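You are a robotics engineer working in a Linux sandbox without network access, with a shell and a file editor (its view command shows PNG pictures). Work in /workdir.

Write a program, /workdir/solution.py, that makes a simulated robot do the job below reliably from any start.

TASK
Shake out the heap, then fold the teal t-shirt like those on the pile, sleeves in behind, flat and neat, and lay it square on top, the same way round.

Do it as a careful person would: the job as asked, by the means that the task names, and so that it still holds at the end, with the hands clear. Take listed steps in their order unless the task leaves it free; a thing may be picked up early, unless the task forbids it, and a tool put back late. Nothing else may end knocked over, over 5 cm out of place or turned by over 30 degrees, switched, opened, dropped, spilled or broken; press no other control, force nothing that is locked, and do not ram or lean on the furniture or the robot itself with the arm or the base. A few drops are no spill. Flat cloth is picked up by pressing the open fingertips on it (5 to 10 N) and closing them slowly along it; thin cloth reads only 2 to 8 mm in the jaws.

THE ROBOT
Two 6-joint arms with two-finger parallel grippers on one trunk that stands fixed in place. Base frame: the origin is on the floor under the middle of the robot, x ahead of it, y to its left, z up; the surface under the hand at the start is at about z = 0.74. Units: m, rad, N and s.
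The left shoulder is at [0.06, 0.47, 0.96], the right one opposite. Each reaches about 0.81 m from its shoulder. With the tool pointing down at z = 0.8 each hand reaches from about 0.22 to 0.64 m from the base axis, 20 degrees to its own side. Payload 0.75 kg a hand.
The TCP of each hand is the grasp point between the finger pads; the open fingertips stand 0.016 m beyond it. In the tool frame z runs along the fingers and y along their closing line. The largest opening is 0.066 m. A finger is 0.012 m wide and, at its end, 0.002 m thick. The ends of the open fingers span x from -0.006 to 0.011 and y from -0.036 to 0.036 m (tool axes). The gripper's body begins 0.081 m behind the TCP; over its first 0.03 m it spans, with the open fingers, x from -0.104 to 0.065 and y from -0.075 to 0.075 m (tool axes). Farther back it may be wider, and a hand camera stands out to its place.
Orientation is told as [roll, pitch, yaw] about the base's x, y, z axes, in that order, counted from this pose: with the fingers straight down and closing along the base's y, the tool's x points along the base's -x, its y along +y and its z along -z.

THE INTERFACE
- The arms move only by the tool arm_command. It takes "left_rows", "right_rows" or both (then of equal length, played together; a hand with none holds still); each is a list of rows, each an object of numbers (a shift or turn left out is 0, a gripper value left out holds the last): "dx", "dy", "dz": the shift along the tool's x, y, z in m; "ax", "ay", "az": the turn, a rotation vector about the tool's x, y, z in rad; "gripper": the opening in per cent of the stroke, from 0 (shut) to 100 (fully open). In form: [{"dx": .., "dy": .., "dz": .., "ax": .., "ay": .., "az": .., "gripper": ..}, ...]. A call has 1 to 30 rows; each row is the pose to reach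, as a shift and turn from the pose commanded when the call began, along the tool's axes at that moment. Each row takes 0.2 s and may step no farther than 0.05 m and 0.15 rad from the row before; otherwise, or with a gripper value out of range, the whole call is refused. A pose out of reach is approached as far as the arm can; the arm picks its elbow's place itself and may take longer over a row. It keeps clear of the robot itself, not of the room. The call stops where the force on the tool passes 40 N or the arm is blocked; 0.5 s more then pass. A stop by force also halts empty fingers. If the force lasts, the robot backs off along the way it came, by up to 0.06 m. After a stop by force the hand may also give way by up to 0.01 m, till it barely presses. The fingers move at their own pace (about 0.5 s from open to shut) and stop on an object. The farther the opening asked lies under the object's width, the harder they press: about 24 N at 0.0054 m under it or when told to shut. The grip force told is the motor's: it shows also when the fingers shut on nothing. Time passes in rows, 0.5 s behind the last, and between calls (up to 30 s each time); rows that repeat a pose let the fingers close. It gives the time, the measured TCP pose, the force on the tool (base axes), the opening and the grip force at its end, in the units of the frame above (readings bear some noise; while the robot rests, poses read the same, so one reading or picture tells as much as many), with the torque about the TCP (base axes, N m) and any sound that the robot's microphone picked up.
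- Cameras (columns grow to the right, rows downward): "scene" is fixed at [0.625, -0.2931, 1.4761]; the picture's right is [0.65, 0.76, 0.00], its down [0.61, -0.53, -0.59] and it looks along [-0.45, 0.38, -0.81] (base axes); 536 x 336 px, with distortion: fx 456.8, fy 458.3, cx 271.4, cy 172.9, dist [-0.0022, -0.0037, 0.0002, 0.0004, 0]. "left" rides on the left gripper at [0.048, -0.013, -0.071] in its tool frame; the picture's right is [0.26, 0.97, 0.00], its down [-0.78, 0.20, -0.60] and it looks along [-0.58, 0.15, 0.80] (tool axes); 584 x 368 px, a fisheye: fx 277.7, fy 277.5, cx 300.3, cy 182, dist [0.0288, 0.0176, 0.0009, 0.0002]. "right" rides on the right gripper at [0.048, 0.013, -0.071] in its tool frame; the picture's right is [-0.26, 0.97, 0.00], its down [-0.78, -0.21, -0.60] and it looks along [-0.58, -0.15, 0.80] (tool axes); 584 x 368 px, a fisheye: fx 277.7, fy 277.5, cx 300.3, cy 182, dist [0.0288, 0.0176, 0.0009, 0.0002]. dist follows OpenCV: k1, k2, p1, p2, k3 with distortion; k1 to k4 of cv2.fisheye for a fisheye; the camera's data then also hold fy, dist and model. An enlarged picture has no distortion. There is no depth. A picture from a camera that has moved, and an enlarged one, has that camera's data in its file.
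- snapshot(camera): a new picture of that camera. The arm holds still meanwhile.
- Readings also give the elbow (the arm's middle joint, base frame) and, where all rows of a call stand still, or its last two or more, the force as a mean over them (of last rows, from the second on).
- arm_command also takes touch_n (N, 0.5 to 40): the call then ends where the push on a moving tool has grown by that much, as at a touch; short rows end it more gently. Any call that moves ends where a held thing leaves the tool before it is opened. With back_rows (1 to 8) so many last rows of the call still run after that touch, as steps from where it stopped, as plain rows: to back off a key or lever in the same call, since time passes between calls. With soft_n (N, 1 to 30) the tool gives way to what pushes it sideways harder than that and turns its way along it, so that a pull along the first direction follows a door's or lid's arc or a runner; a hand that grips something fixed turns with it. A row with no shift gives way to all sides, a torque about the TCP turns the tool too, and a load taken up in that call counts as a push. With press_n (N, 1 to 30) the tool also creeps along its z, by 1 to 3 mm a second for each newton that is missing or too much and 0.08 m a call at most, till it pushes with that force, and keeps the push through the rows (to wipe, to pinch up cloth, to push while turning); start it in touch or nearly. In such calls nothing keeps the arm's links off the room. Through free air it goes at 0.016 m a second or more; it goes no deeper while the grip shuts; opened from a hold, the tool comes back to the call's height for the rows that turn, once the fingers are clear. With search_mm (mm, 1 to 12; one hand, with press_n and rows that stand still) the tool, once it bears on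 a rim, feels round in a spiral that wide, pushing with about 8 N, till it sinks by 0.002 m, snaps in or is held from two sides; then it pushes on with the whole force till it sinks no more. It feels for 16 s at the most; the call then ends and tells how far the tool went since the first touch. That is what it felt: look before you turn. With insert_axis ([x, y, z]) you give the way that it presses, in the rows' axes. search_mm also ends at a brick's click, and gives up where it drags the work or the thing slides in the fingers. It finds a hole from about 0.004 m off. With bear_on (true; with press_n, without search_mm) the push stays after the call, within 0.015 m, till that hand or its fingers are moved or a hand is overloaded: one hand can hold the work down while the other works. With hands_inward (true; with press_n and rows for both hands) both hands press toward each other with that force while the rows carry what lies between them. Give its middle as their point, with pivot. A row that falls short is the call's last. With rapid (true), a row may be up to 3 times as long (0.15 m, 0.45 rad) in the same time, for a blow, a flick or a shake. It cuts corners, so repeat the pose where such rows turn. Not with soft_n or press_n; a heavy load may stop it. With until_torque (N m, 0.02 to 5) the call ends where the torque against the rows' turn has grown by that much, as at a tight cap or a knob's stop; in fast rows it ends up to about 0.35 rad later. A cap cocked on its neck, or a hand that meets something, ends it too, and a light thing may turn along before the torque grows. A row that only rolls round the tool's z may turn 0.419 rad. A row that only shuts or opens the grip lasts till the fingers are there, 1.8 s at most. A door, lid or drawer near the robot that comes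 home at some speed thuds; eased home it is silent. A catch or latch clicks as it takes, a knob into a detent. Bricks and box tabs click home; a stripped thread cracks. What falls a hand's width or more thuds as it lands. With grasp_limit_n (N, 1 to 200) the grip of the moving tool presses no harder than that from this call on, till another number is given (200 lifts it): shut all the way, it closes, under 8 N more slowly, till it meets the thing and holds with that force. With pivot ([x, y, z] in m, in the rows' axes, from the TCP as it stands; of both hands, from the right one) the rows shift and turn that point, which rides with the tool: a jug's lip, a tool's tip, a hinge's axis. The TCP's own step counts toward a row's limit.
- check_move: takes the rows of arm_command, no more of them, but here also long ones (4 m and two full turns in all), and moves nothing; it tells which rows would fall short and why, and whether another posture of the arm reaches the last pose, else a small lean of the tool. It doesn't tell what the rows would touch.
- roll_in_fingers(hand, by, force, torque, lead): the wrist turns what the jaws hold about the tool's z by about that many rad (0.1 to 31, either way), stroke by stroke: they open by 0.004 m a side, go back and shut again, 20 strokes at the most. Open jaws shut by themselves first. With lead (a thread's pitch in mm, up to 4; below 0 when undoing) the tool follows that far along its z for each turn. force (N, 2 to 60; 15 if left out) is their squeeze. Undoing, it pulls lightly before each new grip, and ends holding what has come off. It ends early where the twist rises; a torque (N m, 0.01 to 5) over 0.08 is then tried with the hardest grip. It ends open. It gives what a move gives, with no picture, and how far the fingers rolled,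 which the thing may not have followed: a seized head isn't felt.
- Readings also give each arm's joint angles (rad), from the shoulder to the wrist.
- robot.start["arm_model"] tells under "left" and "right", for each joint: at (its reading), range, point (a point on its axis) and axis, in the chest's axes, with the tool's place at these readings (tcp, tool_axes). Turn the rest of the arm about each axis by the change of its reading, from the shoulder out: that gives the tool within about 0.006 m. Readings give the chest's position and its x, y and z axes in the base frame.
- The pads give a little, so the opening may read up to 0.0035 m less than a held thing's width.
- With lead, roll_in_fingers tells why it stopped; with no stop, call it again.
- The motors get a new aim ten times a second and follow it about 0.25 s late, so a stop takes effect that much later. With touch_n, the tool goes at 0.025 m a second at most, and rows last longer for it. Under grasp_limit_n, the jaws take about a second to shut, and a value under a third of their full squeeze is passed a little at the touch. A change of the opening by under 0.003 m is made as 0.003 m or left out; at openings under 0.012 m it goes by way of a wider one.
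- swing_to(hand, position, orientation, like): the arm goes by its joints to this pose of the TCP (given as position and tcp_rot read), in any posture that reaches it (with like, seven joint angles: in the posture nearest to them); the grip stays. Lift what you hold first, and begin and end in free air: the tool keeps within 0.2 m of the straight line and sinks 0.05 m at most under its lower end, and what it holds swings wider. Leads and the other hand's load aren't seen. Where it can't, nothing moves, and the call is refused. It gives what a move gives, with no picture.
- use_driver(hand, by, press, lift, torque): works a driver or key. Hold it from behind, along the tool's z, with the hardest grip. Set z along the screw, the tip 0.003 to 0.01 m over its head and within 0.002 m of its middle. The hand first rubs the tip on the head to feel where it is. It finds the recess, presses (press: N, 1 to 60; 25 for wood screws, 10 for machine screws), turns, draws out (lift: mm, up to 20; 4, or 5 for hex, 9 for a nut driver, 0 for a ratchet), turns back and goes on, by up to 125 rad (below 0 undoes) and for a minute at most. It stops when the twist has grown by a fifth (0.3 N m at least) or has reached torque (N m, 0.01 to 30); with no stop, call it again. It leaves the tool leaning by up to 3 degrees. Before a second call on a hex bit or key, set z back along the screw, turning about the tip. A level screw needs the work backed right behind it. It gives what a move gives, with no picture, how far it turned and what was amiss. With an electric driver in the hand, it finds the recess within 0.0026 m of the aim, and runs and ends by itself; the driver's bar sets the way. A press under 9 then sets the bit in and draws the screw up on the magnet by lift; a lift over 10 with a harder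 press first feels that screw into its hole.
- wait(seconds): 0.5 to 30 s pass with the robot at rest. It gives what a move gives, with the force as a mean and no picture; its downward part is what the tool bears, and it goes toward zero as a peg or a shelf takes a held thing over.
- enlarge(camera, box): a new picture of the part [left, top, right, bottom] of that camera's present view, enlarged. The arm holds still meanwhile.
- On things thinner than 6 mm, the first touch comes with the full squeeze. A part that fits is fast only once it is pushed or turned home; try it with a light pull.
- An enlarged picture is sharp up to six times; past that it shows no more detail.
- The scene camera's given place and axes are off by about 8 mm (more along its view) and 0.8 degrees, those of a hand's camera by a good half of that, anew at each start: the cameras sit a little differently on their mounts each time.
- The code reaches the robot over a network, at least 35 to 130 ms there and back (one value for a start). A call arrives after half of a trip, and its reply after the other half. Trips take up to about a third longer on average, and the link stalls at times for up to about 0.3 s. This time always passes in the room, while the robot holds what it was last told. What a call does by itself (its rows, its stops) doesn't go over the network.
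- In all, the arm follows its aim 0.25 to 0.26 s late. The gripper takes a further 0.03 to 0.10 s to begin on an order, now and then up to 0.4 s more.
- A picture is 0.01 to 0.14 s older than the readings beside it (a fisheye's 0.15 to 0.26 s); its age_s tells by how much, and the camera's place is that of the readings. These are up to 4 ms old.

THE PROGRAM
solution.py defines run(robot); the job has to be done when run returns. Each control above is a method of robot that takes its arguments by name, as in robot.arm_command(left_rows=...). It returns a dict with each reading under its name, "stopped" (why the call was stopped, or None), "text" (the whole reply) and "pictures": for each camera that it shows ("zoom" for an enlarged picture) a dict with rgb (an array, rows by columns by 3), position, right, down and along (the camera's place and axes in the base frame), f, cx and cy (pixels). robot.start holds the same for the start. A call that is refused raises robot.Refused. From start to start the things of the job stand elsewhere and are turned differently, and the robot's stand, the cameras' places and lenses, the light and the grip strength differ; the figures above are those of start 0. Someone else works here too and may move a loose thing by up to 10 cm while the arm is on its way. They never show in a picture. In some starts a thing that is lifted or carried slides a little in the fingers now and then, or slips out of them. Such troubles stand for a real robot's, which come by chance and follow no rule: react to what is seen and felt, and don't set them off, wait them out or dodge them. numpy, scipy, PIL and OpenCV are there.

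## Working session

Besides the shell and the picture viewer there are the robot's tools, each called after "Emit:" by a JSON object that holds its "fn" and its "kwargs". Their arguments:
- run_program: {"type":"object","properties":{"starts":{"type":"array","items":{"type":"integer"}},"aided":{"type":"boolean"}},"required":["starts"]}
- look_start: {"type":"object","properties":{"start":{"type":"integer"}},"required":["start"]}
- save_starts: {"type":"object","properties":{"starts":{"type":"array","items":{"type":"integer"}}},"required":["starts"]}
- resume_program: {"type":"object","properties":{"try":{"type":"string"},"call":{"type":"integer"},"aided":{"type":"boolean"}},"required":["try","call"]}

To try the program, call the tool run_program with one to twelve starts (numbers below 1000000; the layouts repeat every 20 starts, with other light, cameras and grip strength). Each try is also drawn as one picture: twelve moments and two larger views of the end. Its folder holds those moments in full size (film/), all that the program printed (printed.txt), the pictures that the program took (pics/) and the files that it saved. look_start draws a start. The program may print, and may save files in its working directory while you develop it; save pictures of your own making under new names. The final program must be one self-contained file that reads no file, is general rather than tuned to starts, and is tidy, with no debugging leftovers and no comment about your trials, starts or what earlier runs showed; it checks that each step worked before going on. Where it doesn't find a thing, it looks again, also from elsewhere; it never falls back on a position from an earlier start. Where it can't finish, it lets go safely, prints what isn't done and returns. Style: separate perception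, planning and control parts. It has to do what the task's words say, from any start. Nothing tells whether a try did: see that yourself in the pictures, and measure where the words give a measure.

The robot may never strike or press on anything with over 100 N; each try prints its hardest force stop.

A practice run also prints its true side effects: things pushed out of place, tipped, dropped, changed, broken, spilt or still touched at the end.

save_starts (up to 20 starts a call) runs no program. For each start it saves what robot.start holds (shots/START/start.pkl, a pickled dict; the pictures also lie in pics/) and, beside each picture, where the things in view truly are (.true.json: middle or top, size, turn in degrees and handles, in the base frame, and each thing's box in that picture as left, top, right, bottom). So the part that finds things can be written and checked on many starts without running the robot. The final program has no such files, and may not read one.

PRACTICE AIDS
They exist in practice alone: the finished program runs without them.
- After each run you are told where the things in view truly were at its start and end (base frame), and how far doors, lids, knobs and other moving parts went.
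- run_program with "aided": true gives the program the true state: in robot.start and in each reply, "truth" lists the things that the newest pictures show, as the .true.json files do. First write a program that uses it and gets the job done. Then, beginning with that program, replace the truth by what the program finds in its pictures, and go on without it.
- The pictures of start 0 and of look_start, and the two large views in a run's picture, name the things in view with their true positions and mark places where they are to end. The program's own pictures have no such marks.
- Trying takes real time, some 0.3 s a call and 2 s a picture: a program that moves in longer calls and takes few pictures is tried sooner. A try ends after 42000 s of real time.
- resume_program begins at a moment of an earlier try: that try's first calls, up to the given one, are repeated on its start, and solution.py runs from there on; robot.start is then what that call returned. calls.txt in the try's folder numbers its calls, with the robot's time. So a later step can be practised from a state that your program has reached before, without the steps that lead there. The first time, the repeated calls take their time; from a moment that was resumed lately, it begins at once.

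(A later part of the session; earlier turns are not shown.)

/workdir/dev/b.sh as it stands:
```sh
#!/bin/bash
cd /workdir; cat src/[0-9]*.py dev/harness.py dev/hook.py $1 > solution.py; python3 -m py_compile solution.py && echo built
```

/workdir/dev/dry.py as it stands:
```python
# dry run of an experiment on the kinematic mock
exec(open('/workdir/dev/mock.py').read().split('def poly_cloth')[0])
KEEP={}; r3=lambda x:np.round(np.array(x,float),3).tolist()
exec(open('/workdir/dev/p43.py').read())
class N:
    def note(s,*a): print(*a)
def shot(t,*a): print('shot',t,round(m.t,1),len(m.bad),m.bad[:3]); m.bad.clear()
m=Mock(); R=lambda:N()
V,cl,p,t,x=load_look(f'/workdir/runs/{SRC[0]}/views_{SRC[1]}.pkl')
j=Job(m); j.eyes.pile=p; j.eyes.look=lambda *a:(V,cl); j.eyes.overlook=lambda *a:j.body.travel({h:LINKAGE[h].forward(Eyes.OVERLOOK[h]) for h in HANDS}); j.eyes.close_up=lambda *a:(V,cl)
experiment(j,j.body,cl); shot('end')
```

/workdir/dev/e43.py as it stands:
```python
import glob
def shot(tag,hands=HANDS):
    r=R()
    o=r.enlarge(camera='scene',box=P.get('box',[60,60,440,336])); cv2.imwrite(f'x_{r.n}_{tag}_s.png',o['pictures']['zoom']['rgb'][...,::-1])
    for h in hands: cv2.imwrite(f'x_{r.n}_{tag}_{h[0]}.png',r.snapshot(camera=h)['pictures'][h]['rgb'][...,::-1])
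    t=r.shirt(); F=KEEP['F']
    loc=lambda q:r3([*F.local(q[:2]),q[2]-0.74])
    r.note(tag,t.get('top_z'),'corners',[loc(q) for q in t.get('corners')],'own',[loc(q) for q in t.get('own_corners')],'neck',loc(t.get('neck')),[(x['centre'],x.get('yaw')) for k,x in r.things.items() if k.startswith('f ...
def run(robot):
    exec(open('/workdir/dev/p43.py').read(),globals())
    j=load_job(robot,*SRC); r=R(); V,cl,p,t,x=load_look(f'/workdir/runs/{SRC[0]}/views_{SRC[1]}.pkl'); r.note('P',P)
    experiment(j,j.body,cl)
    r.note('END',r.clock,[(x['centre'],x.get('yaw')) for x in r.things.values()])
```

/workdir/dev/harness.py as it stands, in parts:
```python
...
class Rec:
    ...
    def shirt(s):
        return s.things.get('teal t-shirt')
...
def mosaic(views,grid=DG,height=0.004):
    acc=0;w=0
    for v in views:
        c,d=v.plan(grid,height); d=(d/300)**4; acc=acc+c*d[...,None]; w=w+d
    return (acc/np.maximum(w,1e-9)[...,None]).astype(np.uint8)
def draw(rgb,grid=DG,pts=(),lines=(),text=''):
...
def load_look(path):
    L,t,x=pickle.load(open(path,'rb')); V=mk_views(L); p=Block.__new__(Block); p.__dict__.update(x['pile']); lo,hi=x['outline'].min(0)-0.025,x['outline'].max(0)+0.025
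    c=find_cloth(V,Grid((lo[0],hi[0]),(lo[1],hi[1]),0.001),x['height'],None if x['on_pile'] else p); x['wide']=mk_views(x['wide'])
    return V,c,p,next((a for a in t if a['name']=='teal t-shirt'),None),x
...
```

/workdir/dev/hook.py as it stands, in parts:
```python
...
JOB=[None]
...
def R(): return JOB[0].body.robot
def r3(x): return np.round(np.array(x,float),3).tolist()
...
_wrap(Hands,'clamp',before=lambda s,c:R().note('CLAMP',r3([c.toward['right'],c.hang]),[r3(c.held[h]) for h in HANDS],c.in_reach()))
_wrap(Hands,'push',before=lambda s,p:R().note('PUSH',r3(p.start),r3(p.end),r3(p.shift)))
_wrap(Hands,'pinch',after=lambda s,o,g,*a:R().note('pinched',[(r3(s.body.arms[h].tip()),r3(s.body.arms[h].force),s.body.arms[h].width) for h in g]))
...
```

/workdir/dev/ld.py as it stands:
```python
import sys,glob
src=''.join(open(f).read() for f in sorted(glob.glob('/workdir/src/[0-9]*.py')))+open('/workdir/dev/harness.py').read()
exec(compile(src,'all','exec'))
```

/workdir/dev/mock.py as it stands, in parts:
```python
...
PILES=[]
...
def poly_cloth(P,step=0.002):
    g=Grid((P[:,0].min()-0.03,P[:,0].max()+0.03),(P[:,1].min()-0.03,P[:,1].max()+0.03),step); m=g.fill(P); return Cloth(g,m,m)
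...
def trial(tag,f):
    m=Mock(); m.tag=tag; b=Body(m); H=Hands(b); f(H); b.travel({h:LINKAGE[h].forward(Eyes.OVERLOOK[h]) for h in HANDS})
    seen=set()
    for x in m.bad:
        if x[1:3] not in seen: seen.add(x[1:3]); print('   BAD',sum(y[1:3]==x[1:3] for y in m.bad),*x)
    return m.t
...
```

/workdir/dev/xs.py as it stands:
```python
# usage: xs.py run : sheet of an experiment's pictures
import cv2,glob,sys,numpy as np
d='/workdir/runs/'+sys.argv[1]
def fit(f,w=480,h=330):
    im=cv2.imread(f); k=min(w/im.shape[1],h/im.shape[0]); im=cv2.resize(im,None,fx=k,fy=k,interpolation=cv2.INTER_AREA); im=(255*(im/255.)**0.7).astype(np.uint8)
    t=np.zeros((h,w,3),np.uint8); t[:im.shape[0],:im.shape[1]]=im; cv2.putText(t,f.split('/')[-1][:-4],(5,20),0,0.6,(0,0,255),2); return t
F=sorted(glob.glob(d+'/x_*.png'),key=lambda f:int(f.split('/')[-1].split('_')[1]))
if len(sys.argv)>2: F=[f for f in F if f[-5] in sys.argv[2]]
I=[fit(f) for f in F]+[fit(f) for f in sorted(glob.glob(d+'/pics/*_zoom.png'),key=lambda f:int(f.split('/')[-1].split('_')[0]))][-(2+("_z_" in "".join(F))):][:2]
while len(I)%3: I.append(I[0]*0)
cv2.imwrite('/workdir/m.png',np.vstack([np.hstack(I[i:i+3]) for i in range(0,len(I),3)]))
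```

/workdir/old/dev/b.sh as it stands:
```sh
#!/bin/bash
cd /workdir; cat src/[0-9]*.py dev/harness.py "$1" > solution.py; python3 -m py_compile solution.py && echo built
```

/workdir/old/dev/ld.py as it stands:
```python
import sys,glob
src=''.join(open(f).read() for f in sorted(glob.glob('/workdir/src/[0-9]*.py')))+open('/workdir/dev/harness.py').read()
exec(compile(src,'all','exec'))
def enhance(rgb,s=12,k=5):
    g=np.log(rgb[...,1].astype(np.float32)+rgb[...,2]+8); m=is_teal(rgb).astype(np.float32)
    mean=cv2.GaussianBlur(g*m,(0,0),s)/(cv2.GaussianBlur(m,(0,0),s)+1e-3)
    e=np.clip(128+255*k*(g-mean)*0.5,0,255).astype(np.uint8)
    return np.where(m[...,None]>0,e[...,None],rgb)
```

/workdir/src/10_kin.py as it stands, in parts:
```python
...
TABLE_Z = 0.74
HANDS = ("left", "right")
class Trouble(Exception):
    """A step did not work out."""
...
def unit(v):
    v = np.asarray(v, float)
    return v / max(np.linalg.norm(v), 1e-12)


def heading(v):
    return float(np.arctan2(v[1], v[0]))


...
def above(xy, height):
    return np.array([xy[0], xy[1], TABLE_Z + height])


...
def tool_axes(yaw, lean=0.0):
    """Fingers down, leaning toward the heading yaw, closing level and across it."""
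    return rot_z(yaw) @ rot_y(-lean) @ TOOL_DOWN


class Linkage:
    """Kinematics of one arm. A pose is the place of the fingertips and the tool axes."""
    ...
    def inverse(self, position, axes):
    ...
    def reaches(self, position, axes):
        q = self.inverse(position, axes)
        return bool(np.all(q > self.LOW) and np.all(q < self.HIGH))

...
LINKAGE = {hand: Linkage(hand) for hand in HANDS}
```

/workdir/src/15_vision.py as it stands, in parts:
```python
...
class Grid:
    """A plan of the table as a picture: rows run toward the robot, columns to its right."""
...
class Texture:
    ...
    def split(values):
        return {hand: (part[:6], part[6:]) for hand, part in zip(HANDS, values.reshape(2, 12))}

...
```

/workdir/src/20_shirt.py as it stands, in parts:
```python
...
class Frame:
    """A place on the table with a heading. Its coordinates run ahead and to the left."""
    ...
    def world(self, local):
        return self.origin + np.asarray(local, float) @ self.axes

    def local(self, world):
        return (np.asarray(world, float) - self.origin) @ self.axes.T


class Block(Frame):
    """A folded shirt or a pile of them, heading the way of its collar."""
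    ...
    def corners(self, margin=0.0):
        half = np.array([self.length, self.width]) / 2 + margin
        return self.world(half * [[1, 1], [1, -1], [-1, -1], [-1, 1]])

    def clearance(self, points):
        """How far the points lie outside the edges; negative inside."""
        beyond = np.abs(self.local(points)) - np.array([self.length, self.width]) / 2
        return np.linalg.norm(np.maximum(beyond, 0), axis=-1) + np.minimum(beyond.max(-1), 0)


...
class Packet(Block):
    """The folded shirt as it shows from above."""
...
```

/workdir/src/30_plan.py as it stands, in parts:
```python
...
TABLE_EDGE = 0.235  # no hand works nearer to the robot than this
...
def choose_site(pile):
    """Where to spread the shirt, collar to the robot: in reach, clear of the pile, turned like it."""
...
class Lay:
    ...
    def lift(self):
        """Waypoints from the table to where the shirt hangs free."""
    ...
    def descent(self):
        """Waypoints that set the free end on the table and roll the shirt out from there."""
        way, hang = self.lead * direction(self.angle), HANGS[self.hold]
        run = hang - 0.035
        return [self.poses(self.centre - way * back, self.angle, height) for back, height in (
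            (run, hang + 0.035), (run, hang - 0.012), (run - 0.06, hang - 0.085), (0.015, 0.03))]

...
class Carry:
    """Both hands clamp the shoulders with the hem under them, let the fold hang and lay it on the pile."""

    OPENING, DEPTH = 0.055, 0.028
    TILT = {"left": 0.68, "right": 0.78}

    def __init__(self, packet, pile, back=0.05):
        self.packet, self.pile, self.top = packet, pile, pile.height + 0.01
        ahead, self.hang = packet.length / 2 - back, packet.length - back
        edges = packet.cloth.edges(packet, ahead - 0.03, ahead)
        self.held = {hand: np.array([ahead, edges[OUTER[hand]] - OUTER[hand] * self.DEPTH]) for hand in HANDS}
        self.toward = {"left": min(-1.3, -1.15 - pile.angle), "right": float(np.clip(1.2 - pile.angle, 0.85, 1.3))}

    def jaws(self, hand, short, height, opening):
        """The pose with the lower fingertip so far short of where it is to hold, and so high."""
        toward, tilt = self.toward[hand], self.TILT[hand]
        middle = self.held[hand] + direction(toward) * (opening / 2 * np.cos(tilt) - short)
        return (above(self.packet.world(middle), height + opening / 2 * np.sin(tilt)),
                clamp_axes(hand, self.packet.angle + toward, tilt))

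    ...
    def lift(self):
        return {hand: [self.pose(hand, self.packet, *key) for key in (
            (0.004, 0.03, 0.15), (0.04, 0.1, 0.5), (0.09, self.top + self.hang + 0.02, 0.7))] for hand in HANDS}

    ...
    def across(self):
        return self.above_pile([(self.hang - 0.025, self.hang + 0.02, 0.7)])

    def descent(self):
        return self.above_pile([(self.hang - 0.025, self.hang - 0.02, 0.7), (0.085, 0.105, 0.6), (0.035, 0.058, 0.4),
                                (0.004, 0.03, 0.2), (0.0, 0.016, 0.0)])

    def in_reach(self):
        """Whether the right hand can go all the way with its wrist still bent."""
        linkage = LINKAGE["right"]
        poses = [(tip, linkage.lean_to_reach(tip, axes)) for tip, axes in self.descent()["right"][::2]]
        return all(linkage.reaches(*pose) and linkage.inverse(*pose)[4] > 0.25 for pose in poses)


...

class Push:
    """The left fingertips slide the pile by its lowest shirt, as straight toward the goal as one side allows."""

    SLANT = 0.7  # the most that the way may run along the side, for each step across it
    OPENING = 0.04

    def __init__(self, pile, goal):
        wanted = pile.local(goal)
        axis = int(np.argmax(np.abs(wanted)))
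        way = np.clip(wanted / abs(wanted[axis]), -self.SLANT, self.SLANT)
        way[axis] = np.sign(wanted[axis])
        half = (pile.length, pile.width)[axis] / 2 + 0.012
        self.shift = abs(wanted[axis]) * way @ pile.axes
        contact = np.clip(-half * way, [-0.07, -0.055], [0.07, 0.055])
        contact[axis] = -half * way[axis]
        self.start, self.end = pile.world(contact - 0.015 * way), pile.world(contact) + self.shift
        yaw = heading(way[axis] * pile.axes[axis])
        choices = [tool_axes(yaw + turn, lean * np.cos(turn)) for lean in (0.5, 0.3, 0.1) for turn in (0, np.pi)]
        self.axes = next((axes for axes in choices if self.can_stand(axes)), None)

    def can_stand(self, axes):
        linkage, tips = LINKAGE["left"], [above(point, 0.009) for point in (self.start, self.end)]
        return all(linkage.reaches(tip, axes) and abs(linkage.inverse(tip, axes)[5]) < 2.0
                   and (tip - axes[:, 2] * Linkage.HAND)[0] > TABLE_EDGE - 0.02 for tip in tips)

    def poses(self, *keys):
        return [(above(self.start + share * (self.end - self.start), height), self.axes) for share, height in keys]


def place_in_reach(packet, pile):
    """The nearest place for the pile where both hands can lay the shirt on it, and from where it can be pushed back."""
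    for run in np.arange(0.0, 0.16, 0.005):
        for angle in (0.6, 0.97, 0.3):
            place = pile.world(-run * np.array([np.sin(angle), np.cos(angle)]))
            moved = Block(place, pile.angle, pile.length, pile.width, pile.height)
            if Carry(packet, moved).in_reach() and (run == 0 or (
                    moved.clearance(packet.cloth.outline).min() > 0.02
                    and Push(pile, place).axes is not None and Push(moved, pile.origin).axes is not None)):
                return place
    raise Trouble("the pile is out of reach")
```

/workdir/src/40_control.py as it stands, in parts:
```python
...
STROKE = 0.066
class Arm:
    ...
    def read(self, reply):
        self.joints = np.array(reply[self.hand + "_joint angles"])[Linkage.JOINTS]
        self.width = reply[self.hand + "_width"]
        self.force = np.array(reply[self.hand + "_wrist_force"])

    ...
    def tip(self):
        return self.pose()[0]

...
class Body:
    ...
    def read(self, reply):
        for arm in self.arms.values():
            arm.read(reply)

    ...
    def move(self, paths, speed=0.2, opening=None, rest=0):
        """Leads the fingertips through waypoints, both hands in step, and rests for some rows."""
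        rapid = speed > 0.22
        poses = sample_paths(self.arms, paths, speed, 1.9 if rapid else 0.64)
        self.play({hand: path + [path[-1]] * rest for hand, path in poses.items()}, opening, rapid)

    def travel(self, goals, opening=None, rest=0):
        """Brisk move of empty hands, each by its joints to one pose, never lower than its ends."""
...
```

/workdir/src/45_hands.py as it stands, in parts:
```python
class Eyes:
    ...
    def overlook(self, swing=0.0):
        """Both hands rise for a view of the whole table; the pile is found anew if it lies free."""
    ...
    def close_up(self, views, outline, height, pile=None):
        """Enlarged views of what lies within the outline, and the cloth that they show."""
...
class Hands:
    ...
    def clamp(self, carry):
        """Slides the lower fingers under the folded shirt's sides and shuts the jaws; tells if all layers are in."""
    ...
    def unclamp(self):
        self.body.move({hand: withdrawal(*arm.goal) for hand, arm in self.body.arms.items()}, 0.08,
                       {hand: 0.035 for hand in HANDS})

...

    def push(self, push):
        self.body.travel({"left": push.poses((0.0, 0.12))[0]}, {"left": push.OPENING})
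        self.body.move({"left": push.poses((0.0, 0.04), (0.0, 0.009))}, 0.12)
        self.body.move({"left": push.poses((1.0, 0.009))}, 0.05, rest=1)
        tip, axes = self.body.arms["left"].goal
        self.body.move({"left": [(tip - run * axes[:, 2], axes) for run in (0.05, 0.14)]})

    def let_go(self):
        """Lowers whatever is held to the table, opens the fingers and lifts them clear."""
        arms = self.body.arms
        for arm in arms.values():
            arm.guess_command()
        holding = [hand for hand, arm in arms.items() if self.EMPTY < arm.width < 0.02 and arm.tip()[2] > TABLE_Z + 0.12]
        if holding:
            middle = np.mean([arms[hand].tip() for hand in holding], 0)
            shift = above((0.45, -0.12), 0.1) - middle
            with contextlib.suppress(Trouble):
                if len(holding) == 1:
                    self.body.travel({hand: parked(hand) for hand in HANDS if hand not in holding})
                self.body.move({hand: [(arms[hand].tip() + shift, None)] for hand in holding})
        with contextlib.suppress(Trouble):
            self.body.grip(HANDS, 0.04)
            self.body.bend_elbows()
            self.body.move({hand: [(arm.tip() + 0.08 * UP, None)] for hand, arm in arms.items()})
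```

```bash
cd /workdir && python3 - <<'EOF'
import re
p='src/30_plan.py'; s=open(p).read()
i=s.index('class Push:')
s=s[:i]+'''class Push:
    """The open fingertips of one hand slide the pile square to one of its sides, by its lowest shirt."""

    HEIGHT = 0.007

    def __init__(self, pile, shift):
        self.shift, way = shift @ pile.axes, unit(shift @ pile.axes)
        contact = pile.origin - way * (np.abs(unit(shift)) @ [pile.length, pile.width] / 2 + 0.016)
        self.start, self.end = contact - 0.02 * way, contact + self.shift
        self.moved = Block(pile.origin + self.shift, pile.angle, pile.length, pile.width, pile.height)
        choices = [(hand, tool_axes(heading(way) + turn, lean * np.cos(turn)))
                   for lean in (0.45, 0.3, 0.15, 0.0) for hand in HANDS for turn in (0, np.pi)]
        self.hand, self.axes = next((choice for choice in choices if self.can_stand(*choice)), (None, None))

    def can_stand(self, hand, axes):
        linkage, tips = LINKAGE[hand], [above(point, 0.0) for point in (self.start, self.end)]
        return all(linkage.reaches(tip, axes) and abs(linkage.inverse(tip, axes)[5]) < 2.3
                   and (tip - axes[:, 2] * Linkage.HAND)[0] > TABLE_EDGE for tip in tips)

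    def pose(self, share, height):
        return above(self.start + share * (self.end - self.start), height), self.axes


def pushes_for(pile, shift):
    """The pushes across and along that shift the pile, or None if no hand can make one of them."""
    pushes = []
    for part in np.diag(shift)[::-1] if shift.sum() < 0 else np.diag(shift):
        if np.linalg.norm(part) > 0.009:
            pushes.append(Push(pile, part))
            pile = pushes[-1].moved
    return pushes if all(push.hand for push in pushes) else None


def plan_pushes(packet, pile):
    """The least pushes that bring the pile to where both hands can lay the shirt on it and that can be undone."""
    runs = np.append(0, np.arange(0.015, 0.13, 0.005))
    shifts = [-np.array([back, right]) for back in runs for right in runs]
    for shift in sorted(shifts, key=lambda shift: 0.03 * np.count_nonzero(shift) - shift.sum()):
        moved = Block(pile.world(shift), pile.angle, pile.length, pile.width, pile.height)
        if not shift.any() or moved.clearance(packet.cloth.outline).min() > 0.045:
            if Carry(packet, moved).in_reach():
                pushes = pushes_for(pile, shift)
                if pushes is not None and pushes_for(moved, -shift) is not None:
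                    return pushes
    raise Trouble("the pile is out of reach")
'''
open(p,'w').write(s)
p='src/45_hands.py'; s=open(p).read()
i=s.index('    def push(self'); j=s.index('    def let_go')
s=s[:i]+'''    def push(self, push):
        """Pushes in short steps, with the fingertips kept just over the table."""
        hand, arm, level = push.hand, self.body.arms[push.hand], push.HEIGHT + 0.004
        self.body.travel({hand: push.pose(0.0, 0.14)}, {hand: STROKE})
        for share in [0.0, *np.linspace(0, 1, 2 + int(np.linalg.norm(push.end - push.start) / 0.03))]:
            self.body.move({hand: [push.pose(share, level)]}, 0.07 if share else 0.15)
            level -= np.clip(arm.tip()[2] - TABLE_Z - push.HEIGHT, -0.008, 0.012)
        back = -0.02 / np.linalg.norm(push.end - push.start)
        self.body.move({hand: [push.pose(1 + back, 0.02), push.pose(1 + 2 * back, 0.14)]})

'''+s[j:]
open(p,'w').write(s)
p='dev/hook.py'; s=open(p).read()
s=s.replace("R().note('PUSH',r3(p.start)","R().note('PUSH',p.hand,r3(p.axes[:,2]),r3(p.start)")
open(p,'w').write(s)
EOF
cat > /tmp/need.py <<'EOF'
exec(open('/workdir/dev/mock.py').read().split('if __name__')[0])
for i,pile in enumerate(PILES):
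    site=choose_site(pile); t0=time.time()
    pk=Block(site.world([-0.295,0]),site.angle-np.pi,0.22,0.19); pk.cloth=poly_cloth(pk.corners())
    try: P=plan_pushes(pk,pile)
    except Trouble: print(i,'none'); continue
    t=time.time()-t0
    m=P[-1].moved if P else pile; B=pushes_for(m,m.local(pile.origin)); c=Carry(pk,m); tip,ax=c.jaws('left',0,0,0.008)
    f=lambda p:(p.hand[0],round(float(np.arccos(-p.axes[2,2])),2),p.start.round(3).tolist())
    print(i,round(np.degrees(pile.angle)),pile.local(m.origin),'zone',round(m.clearance(tip[:2]+0.11*-unit(ax[:2,2])),3),[f(p) for p in P],[f(p) for p in B],round(t,1))
    for p in P+B: trial('push',lambda H:H.push(p))
EOF
python3 /tmp/need.py
```

```text
0 15 [-0.  -0.1] zone 0.003 [('l', 0.45, [0.375, 0.411])] [('l', 0.15, [0.465, 0.075])] 0.2
1 8 [-0.   -0.06] zone -0.01 [('l', 0.45, [0.433, 0.375])] [('l', 0.0, [0.476, 0.07])] 0.0
2 -17 [ 0.   -0.03] zone 0.0 [('l', 0.45, [0.511, 0.383])] [('l', 0.45, [0.43, 0.117])] 0.0
3 25 [-0.085 -0.   ] zone 0.041 [('l', 0.15, [0.6, 0.302])] [('l', 0.0, [0.264, 0.145])] 0.1
4 19 [-0.05  -0.045] zone 0.039 [('l', 0.45, [0.388, 0.393]), ('l', 0.15, [0.578, 0.28])] [('l', 0.0, [0.261, 0.17]), ('l', 0.15, [0.483, 0.116])] 0.3
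5 -4 [-0.    -0.065] zone -0.018 [('l', 0.45, [0.48, 0.401])] [('l', 0.15, [0.458, 0.089])] 0.1
6 -3 [ 0.    -0.075] zone -0.016 [('l', 0.45, [0.471, 0.412])] [('l', 0.3, [0.455, 0.089])] 0.1
7 -11 [0. 0.] zone 0.034 [] [] 0.0
8 -14 [-0.    -0.015] zone 0.037 [('l', 0.45, [0.463, 0.392])] [('l', 0.45, [0.399, 0.137])] 0.0
9 5 [-0.    -0.015] zone 0.051 [('l', 0.45, [0.377, 0.384])] [('l', 0.45, [0.4, 0.122])] 0.0
10 31 [-0.11  -0.015] zone 0.079 [('l', 0.45, [0.386, 0.387]), ('l', 0.3, [0.579, 0.341])] [('l', 0.0, [0.241, 0.138]), ('l', 0.15, [0.521, 0.162])] 0.4
11 13 [ 0.    -0.095] zone -0.002 [('l', 0.45, [0.384, 0.411])] [('l', 0.15, [0.461, 0.077])] 0.1
12 -4 [-0.    -0.055] zone 0.01 [('l', 0.45, [0.451, 0.411])] [('l', 0.45, [0.43, 0.109])] 0.0
13 -15 [-0.    -0.015] zone 0.047 [('l', 0.45, [0.457, 0.399])] [('l', 0.45, [0.389, 0.145])] 0.0
14 8 [ 0.    -0.025] zone 0.034 [('l', 0.45, [0.39, 0.374])] [('l', 0.3, [0.428, 0.104])] 0.0
15 -16 [ 0.   -0.02] zone -0.004 [('l', 0.45, [0.503, 0.372])] [('l', 0.45, [0.429, 0.115])] 0.0
16 -22 [-0.    -0.015] zone 0.063 [('l', 0.45, [0.469, 0.391])] [('l', 0.45, [0.37, 0.148])] 0.0
17 -9 [ 0.    -0.075] zone -0.001 [('l', 0.45, [0.492, 0.42])] [('l', 0.3, [0.442, 0.101])] 0.1
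18 25 [-0.095 -0.03 ] zone 0.066 [('l', 0.45, [0.398, 0.395]), ('l', 0.15, [0.592, 0.315])] [('l', 0.0, [0.248, 0.155]), ('l', 0.15, [0.515, 0.143])] 0.5
19 0 [-0.08 -0.05] zone 0.06 [('l', 0.45, [0.471, 0.427]), ('l', 0.0, [0.613, 0.253])] [('l', 0.0, [0.248, 0.253]), ('l', 0.3, [0.471, 0.129])] 0.6
```

```bash
cd /workdir && cat > /tmp/sp.py <<'EOF'
exec(open('/workdir/dev/ld.py').read())
G=Grid((0.2,0.8),(0.05,0.7),0.002); I=[]
for s in range(12,24):
    f=sorted(glob.glob(f'/workdir/runs/036_start{s}/views_*.pkl'))[0]
    V,c,p,t,x=load_look(f); I.append(draw(mosaic(x['wide'],G,0.0),G,text=str(s)))
cv2.imwrite('/workdir/m.png',np.vstack([np.hstack(I[i:i+4]) for i in range(0,12,4)]))
EOF
python3 /tmp/sp.py
```

```text
(no output)
```

View /workdir/m.png

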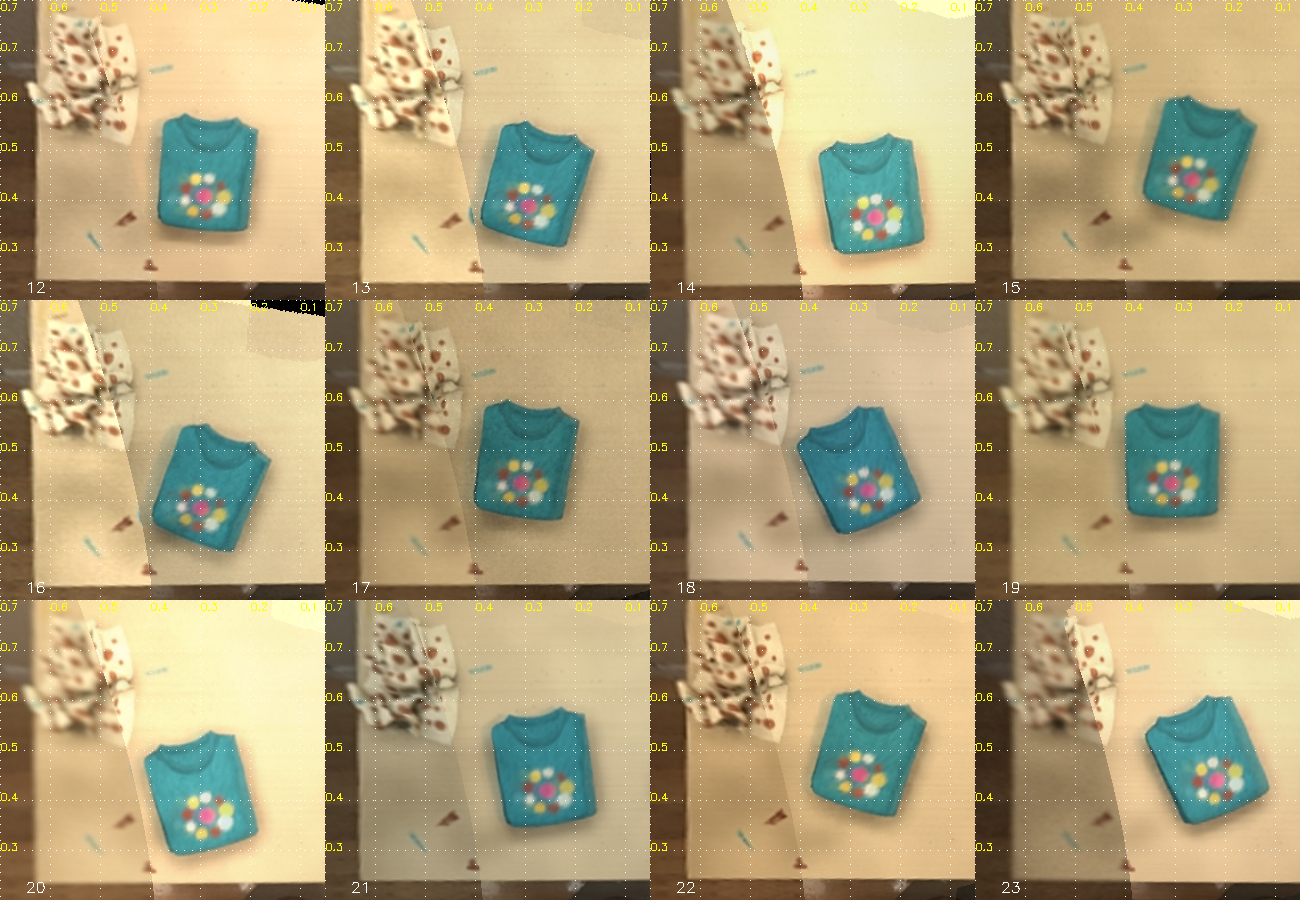

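```bash
cd /workdir && python3 - <<'EOF'
p='src/30_plan.py'; s=open(p).read()
s=s.replace("def __init__(self, pile, shift):\n        self.shift, way","def __init__(self, pile, shift, leans):\n        self.shift, way")
s=s.replace("for lean in (0.45, 0.3, 0.15, 0.0) for hand","for lean in leans for hand")
s=s.replace('''def pushes_for(pile, shift):
    """The pushes across and along that shift the pile, or None if no hand can make one of them."""
    pushes = []
    for part in np.diag(shift)[::-1] if shift.sum() < 0 else np.diag(shift):
        if np.linalg.norm(part) > 0.009:
            pushes.append(Push(pile, part))
''','''def pushes_for(pile, shift, loaded):
    """The pushes across and along that shift the pile, or None if no hand can make one of them.

    With the shirt on the pile, the fingers lean away from it as far as they can.
    """
    pushes = []
    for part in np.diag(shift) if loaded else np.diag(shift)[::-1]:
        if np.linalg.norm(part) > 0.009:
            pushes.append(Push(pile, part, (0.45, 0.3, 0.15, 0.0) if loaded else (0.1, 0.0)))
''')
s=s.replace("pushes_for(pile, shift)\n","pushes_for(pile, shift, False)\n").replace("pushes_for(moved, -shift)","pushes_for(moved, -shift, True)")
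s=s.replace('TILT = {"left": 0.68, "right": 0.78}','TILT = {"left": 0.55, "right": 0.78}')
open(p,'w').write(s)
EOF
sed -i 's/m.local(pile.origin))/m.local(pile.origin),True)/' /tmp/need.py; python3 /tmp/need.py | cut -c1-200
cat > dev/p43.py <<'EOF'
SRC=('036_start22',240)
P=dict(box=[60,100,400,336])
def piles(tag):
    p=JOB[0].eyes.pile; R().note('PILE',tag,r3([*p.origin,np.degrees(p.angle),p.length,p.width]),[(x['centre'],x.get('yaw')) for k,x in R().things.items() if k.startswith('folded')])
def experiment(j,b,cl):
    pk=Packet(cl,np.array([1,0.])); KEEP['F']=pk; home=j.eyes.pile; piles('home')
    for s in ([0,-0.055],[-0.03,0]):
        for p in pushes_for(j.eyes.pile,np.array(s),False): j.hands.push(p); j.eyes.pile=p.moved
        j.eyes.overlook(); piles('pushed')
    pile=j.eyes.pile; shot('a',[])
    c=Carry(pk,pile,0.098); c.DEPTH=0.04; c.__init__(pk,pile,0.098); j.hands.clamp(c); shot('b')
    b.move(c.lift(),0.15); b.move(c.across(),0.15,rest=3); KEEP['F']=Frame(pile.world([0.004,0]),pile.angle); shot('c',[])
    b.move(c.descent(),0.1,rest=1); shot('d',[]); j.hands.unclamp()
    views=j.eyes.overlook(); j.eyes.pile=pile; Packet(j.eyes.close_up(views,pile.corners(0.04),pile.height+0.022)[1],pile.axes[0]); shot('e',[])
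    for p in pushes_for(pile,pile.local(home.origin),True): j.hands.push(p)
    KEEP['F']=Frame(home.world([0.004,0]),home.angle)
    views=j.eyes.overlook(); j.eyes.pile=home; Packet(j.eyes.close_up(views,home.corners(0.04),pile.height+0.022)[1],pile.axes[0]); shot('z',[])
EOF
sed -i "s/^KEEP={};/KEEP={}; JOB=[None];/; s/^class N:/class N:\n    things={}/; s/^experiment(j,j.body,cl)/JOB[0]=j; experiment(j,j.body,cl)/" dev/dry.py; python3 dev/dry.py && dev/b.sh dev/e43.py
```

```text
0 15 [-0.  -0.1] zone 0.003 [('l', 0.1, [0.375, 0.411])] [('l', 0.15, [0.465, 0.075])] 0.1
1 8 [-0.   -0.06] zone -0.01 [('l', 0.1, [0.433, 0.375])] [('l', 0.0, [0.476, 0.07])] 0.0
2 -17 [ 0.   -0.03] zone 0.0 [('l', 0.1, [0.511, 0.383])] [('l', 0.45, [0.43, 0.117])] 0.0
3 25 [-0.085 -0.   ] zone 0.041 [('l', 0.1, [0.6, 0.302])] [('l', 0.0, [0.264, 0.145])] 0.1
4 19 [-0.05  -0.045] zone 0.039 [('l', 0.1, [0.388, 0.393]), ('l', 0.1, [0.578, 0.28])] [('l', 0.0, [0.261, 0.17]), ('l', 0.15, [0.483, 0.116])] 0.3
5 -4 [-0.    -0.065] zone -0.018 [('l', 0.1, [0.48, 0.401])] [('l', 0.15, [0.458, 0.089])] 0.1
6 -3 [ 0.    -0.075] zone -0.016 [('l', 0.1, [0.471, 0.412])] [('l', 0.3, [0.455, 0.089])] 0.1
7 -11 [0. 0.] zone 0.035 [] [] 0.0
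8 -14 [-0.    -0.015] zone 0.038 [('l', 0.1, [0.463, 0.392])] [('l', 0.45, [0.399, 0.137])] 0.0
9 5 [-0.    -0.015] zone 0.051 [('l', 0.1, [0.377, 0.384])] [('l', 0.45, [0.4, 0.122])] 0.0
10 31 [-0.11  -0.015] zone 0.079 [('l', 0.1, [0.386, 0.387]), ('l', 0.1, [0.579, 0.341])] [('l', 0.0, [0.241, 0.138]), ('l', 0.15, [0.521, 0.162])] 0.4
11 13 [ 0.    -0.095] zone -0.002 [('l', 0.1, [0.384, 0.411])] [('l', 0.15, [0.461, 0.077])] 0.1
12 -4 [-0.    -0.055] zone 0.01 [('l', 0.1, [0.451, 0.411])] [('l', 0.45, [0.43, 0.109])] 0.0
13 -15 [-0.    -0.015] zone 0.048 [('l', 0.1, [0.457, 0.399])] [('l', 0.45, [0.389, 0.145])] 0.0
14 8 [ 0.    -0.025] zone 0.034 [('l', 0.1, [0.39, 0.374])] [('l', 0.3, [0.428, 0.104])] 0.0
15 -16 [ 0.   -0.02] zone -0.004 [('l', 0.1, [0.503, 0.372])] [('l', 0.45, [0.429, 0.115])] 0.0
16 -22 [-0.    -0.015] zone 0.064 [('l', 0.1, [0.469, 0.391])] [('l', 0.45, [0.37, 0.148])] 0.0
17 -9 [ 0.    -0.075] zone -0.001 [('l', 0.1, [0.492, 0.42])] [('l', 0.3, [0.442, 0.101])] 0.1
18 25 [-0.095 -0.03 ] zone 0.066 [('l', 0.1, [0.398, 0.395]), ('l', 0.1, [0.592, 0.315])] [('l', 0.0, [0.248, 0.155]), ('l', 0.15, [0.515, 0.143])] 0.5
19 0 [-0.08 -0.05] zone 0.06 [('l', 0.1, [0.471, 0.427]), ('l', 0.0, [0.613, 0.253])] [('l', 0.0, [0.248, 0.253]), ('l', 0.3, [0.471, 0.129])] 0.6
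PILE home [0.485, 0.264, -17.023, 0.21, 0.172] []
PILE pushed [0.469, 0.212, -17.023, 0.21, 0.172] []Traceback (most recent call last):
  File "/workdir/dev/dry.py", line 12, in <module>
    JOB[0]=j; experiment(j,j.body,cl); shot('end')
              ~~~~~~~~~~^^^^^^^^^^^^^
  File "<string>", line 8, in experiment
TypeError: 'NoneType' object is not iterable
```

```bash
cd /workdir && sed -i 's/for s in (\[0,-0.055\],\[-0.03,0\])/for s in ([-0.03,0],[0,-0.055])/' dev/p43.py && python3 dev/dry.py && dev/b.sh dev/e43.py
```

```text
PILE home [0.485, 0.264, -17.023, 0.21, 0.172] []Traceback (most recent call last):
  File "/workdir/dev/dry.py", line 12, in <module>
    JOB[0]=j; experiment(j,j.body,cl); shot('end')
              ~~~~~~~~~~^^^^^^^^^^^^^
  File "<string>", line 8, in experiment
TypeError: 'NoneType' object is not iterable
```

```bash
cd /workdir && sed -i 's/for s in (\[-0.03,0\],\[0,-0.055\])/for s in ([0,-0.06],)/' dev/p43.py && python3 dev/dry.py && dev/b.sh dev/e43.py
```

```text
PILE home [0.485, 0.264, -17.023, 0.21, 0.172] []
PILE pushed [0.468, 0.207, -17.023, 0.21, 0.172] []
shot a 12.0 0 []
shot b 20.4 0 []
shot c 26.2 0 []
shot d 29.2 0 []
shot e 33.4 0 []
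shot z 44.0 0 []
shot end 44.0 0 []
built
```

Emit:
{"fn": "resume_program", "kwargs": {"try": "036_start22", "call": 240, "aided": true}}

```text
start 22: the program ran to its end; ended at 393 s after 44 calls; force stops 0; side effects: none; picture: runs/047_start22/film.png
truly, at the start (base frame, m): teal t-shirt middle [0.455, -0.054, 0.771], its own corners (two of the hem, then the upper outer ends) [[0.464, -0.014, 0.741], [0.483, -0.064, 0.742], [0.467, -0.174, 0.741], [0.399, -0.017, 0.741]], the middle of its top edge [0.455, -0.078, 0.783], 20% lying open; folded teal t-shirt middle [0.479, 0.263, 0.771], turned -107.0 degrees; folded teal t-shirt middle [0.489, 0.264, 0.75], turned -109.0 degrees
truly, at the end (base frame, m): teal t-shirt middle [0.466, 0.257, 0.799], its own corners (two of the hem, then the upper outer ends) [[0.519, 0.293, 0.798], [0.494, 0.225, 0.796], [0.471, 0.196, 0.791], [0.52, 0.292, 0.801]], the middle of its top edge [0.567, 0.231, 0.784], 29% lying open
```

```bash
cd /workdir && grep -v 'snapshot\|enlarge' runs/047_start22/log.txt | cut -c1-400; python3 dev/xs.py 047_start22
```

```text
  # P {'box': [60, 100, 400, 336]}
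  # PACKET [0.561, -0.039, 8.695, 0.235, 0.197] fill 0.983 out 0.017 print 0.001 overhang 0.321
  # PILE home [0.485, 0.264, -17.023, 0.21, 0.172] []
  # PUSH left [-0.029, -0.095, -0.995] [0.521, 0.381] [0.497, 0.304] [-0.018, -0.057]
241 arm_command t=349.6 real=2 rapid=True | l n=10 [0.5157, 0.379, 0.9086] F=[1.2, 0.6, 0.7] w=0.0655 
242 arm_command t=351.1 real=1  | l n=5 [0.5165, 0.3814, 0.7798] F=[1.4, 0.3, 0.5] w=0.0655 
243 arm_command t=351.9 real=1  | l n=1 [0.5165, 0.3822, 0.7669] F=[-0.1, -0.8, 0.5] w=0.0655 
244 arm_command t=352.9 real=1  | l n=2 [0.5107, 0.3604, 0.7661] F=[2.4, -0.1, 0.1] w=0.0655 
245 arm_command t=353.9 real=1  | l n=2 [0.5013, 0.3355, 0.7682] F=[3.8, 0.6, -1.2] w=0.0655 
246 arm_command t=354.9 real=2  | l n=2 [0.4939, 0.3107, 0.7685] F=[3.3, 0.3, -0.5] w=0.0655 
247 arm_command t=356.2 real=1  | l n=4 [0.5016, 0.3448, 0.9064] F=[-0.4, -0.3, -1.2] w=0.0655 
248 arm_command t=359.2 real=2 rapid=True | l n=12 [0.2714, 0.2083, 1.4075] F=[0.2, 0.5, -2.6] w=0.0655 | r n=12 [0.2451, -0.2136, 1.3875] F=[0.1, -1.0, -2.0] w=0.0659 
  # PILE pushed [0.468, 0.211, -17.781, 0.21, 0.173] [([0.462, 0.21, 0.771], -108.0), ([0.472, 0.213, 0.75], -110.0)]
  # a 0.779 corners [[-0.119, 0.113, 0.016], [-0.105, -0.114, 0.014], [0.097, -0.1, 0.02], [0.108, 0.083, 0.015]] own [[0.025, 0.048, 0.009], [0.026, -0.027, 0.016], [0.003, -0.058, 0.009], [0.024, 0.046, 0.013]] neck [0.115, 0.002, 0.006] [([0.462, 0.21, 0.771], -108.0), ([0.472, 0.213, 0.75], -110.0)]
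  # CLAMP [1.3, 0.137] [[0.019, 0.058], [0.019, -0.059]] True
252 arm_command t=361.6 real=1 rapid=True | l n=7 [0.5614, 0.0611, 0.8523] F=[0.6, -0.9, 0.9] w=0.0546 | r n=7 [0.5919, -0.145, 0.8456] F=[-1.3, -1.1, 0.4] w=0.055 
253 arm_command t=362.8 real=4  | l n=3 [0.5665, 0.0574, 0.7823] F=[-0.6, 0.2, 4.2] w=0.0542 | r n=3 [0.5965, -0.1441, 0.7774] F=[-6.9, -4.6, 7.2] w=0.055 
254 arm_command t=363.6 real=6  | l n=1 [0.5676, 0.0553, 0.7784] F=[-2.9, 1.3, 7.0] w=0.0538 
255 arm_command t=364.6 real=9  | l n=2 [0.5757, 0.0312, 0.7768] F=[-4.8, 3.9, 0.9] w=0.0546 | r n=2 [0.5947, -0.1121, 0.7781] F=[-4.1, -2.2, 1.1] w=0.055 
256 arm_command t=366.6 real=20  | l n=6 [0.5758, 0.0324, 0.7698] F=[-4.2, 3.9, 3.6] w=0.0097 | r n=6 [0.5993, -0.1097, 0.7684] F=[0.2, 0.0, 4.5] w=0.0062 
  # clamped True [0.0097, 0.0062]
  # b 0.787 corners [[-0.097, 0.113, 0.016], [-0.093, -0.114, 0.017], [0.098, -0.096, 0.019], [0.104, 0.088, 0.01]] own [[0.024, 0.049, 0.004], [0.029, -0.023, 0.013], [0.007, -0.051, 0.005], [0.024, 0.049, 0.006]] neck [0.113, 0.004, 0.007] [([0.462, 0.21, 0.771], -108.0), ([0.472, 0.213, 0.75], -110.0)]
260 arm_command t=369.8 real=37  | l n=9 [0.4752, 0.0268, 0.9554] F=[3.2, -4.8, -2.4] w=0.009 | r n=9 [0.4961, -0.1249, 0.9564] F=[2.6, 4.3, -0.5] w=0.0059 
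261 arm_command t=373.2 real=41  | l n=14 [0.4017, 0.3036, 0.9677] F=[2.5, -2.1, -0.4] w=0.0086 | r n=14 [0.3653, 0.1602, 0.9522] F=[-2.0, -3.6, -1.3] w=0.0059 
  # c 0.977 corners [[-0.151, -0.117, 0.127], [-0.019, -0.086, 0.207], [-0.025, 0.075, 0.209], [-0.158, 0.112, 0.113]] own [[-0.094, 0.043, 0.198], [-0.091, -0.029, 0.191], [-0.105, -0.062, 0.187], [-0.094, 0.042, 0.199]] neck [-0.03, 0.002, 0.157] [([0.462, 0.21, 0.771], -108.0), ([0.472, 0.213, 0.75], -110.0)]
263 arm_command t=376.3 real=42  | l n=12 [0.5148, 0.2749, 0.831] F=[-3.0, 0.3, 0.7] w=0.0086 | r n=12 [0.474, 0.1253, 0.8135] F=[-0.6, -2.6, 1.8] w=0.0055 
  # d 0.836 corners [[-0.103, -0.115, 0.063], [0.087, -0.092, 0.048], [0.089, 0.085, 0.045], [-0.104, 0.113, 0.051]] own [[0.021, 0.05, 0.059], [0.019, -0.024, 0.055], [0.004, -0.052, 0.055], [0.023, 0.049, 0.061]] neck [0.083, 0.004, 0.044] [([0.462, 0.21, 0.771], -108.0), ([0.472, 0.213, 0.75], -110.0)]
265 arm_command t=378.5 real=15  | l n=8 [0.5168, 0.354, 0.8986] F=[-0.3, -0.6, -1.4] w=0.0347 | r n=8 [0.4298, 0.0541, 0.8747] F=[2.1, 3.0, -1.4] w=0.0347 
266 arm_command t=380.9 real=1 rapid=True | l n=9 [0.2702, 0.2099, 1.4139] F=[-0.3, 0.1, -2.9] w=0.0655 | r n=9 [0.2412, -0.2096, 1.3901] F=[-1.3, 0.1, -2.7] w=0.0655 
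  # LOOK 270 area 0.0407 pile [0.468, 0.211, -17.781, 0.21, 0.173, 0.032] truth [0.3, 0.831, [0.553, 0.185, 0.784]] [([0.461, 0.209], -108.0), ([0.472, 0.212], -110.0)] rss 167
  # PACKET [0.466, 0.211, -17.205, 0.215, 0.197] fill 0.963 out 0.015 print 0.013 overhang 0.014
  # e 0.831 corners [[-0.106, -0.117, 0.058], [0.09, -0.091, 0.047], [0.081, 0.095, 0.042], [-0.106, 0.112, 0.049]] own [[0.022, 0.047, 0.058], [0.017, -0.025, 0.056], [0.003, -0.059, 0.051], [0.024, 0.046, 0.061]] neck [0.085, 0.001, 0.044] [([0.461, 0.209, 0.771], -108.0), ([0.472, 0.212, 0.75], -110.0)]
  # PUSH left [0.133, 0.414, -0.9] [0.43, 0.095] [0.453, 0.167] [0.017, 0.053]
272 arm_command t=383.4 real=1 rapid=True | l n=6 [0.4174, 0.0926, 0.9055] F=[-4.5, 3.2, -1.7] w=0.0655 
273 arm_command t=384.9 real=1  | l n=5 [0.419, 0.096, 0.7716] F=[-2.6, 2.5, 1.0] w=0.0655 
274 arm_command t=385.7 real=0  | l n=1 [0.4212, 0.0939, 0.7652] F=[-1.2, 1.2, 0.9] w=0.0655 
275 arm_command t=386.7 real=3  | l n=2 [0.4308, 0.1218, 0.7585] F=[2.8, -4.3, -1.1] w=0.0655 
276 arm_command t=387.7 real=8  | l n=2 [0.4356, 0.1422, 0.7625] F=[3.1, -5.0, -2.0] w=0.0655 
277 arm_command t=388.6 real=8  | l n=2 [0.4424, 0.1668, 0.7627] F=[2.6, -4.1, -2.0] w=0.0655 
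278 arm_command t=390.0 real=8  | l n=4 [0.4323, 0.1287, 0.8974] F=[0.0, 0.1, -1.7] w=0.0655 
279 arm_command t=392.2 real=1 rapid=True | l n=8 [0.2697, 0.2095, 1.414] F=[0.9, 0.2, 0.7] w=0.0655 | r n=8 [0.2412, -0.2096, 1.3903] F=[-0.5, 0.4, -3.1] w=0.0655 
  # LOOK 283 area 0.0406 pile [0.485, 0.264, -17.023, 0.21, 0.172, 0.032] truth [0.29, 0.831, [0.567, 0.231, 0.784]] [([0.474, 0.252], -106.0), ([0.485, 0.247], -106.0)] rss 167
  # PACKET [0.479, 0.255, -15.881, 0.215, 0.196] fill 0.963 out 0.014 print 0.014 overhang 0.024
  # z 0.831 corners [[-0.107, -0.127, 0.06], [0.09, -0.099, 0.047], [0.079, 0.087, 0.042], [-0.109, 0.101, 0.048]] own [[0.02, 0.038, 0.058], [0.016, -0.035, 0.056], [0.002, -0.069, 0.051], [0.021, 0.037, 0.061]] neck [0.084, -0.008, 0.044] [([0.474, 0.252, 0.771], -106.0), ([0.485, 0.247, 0.75], -106.0)]
  # END 392.2 [([0.466, 0.257, 0.799], None), ([0.474, 0.252, 0.771], -106.0), ([0.485, 0.247, 0.75], -106.0)]
```

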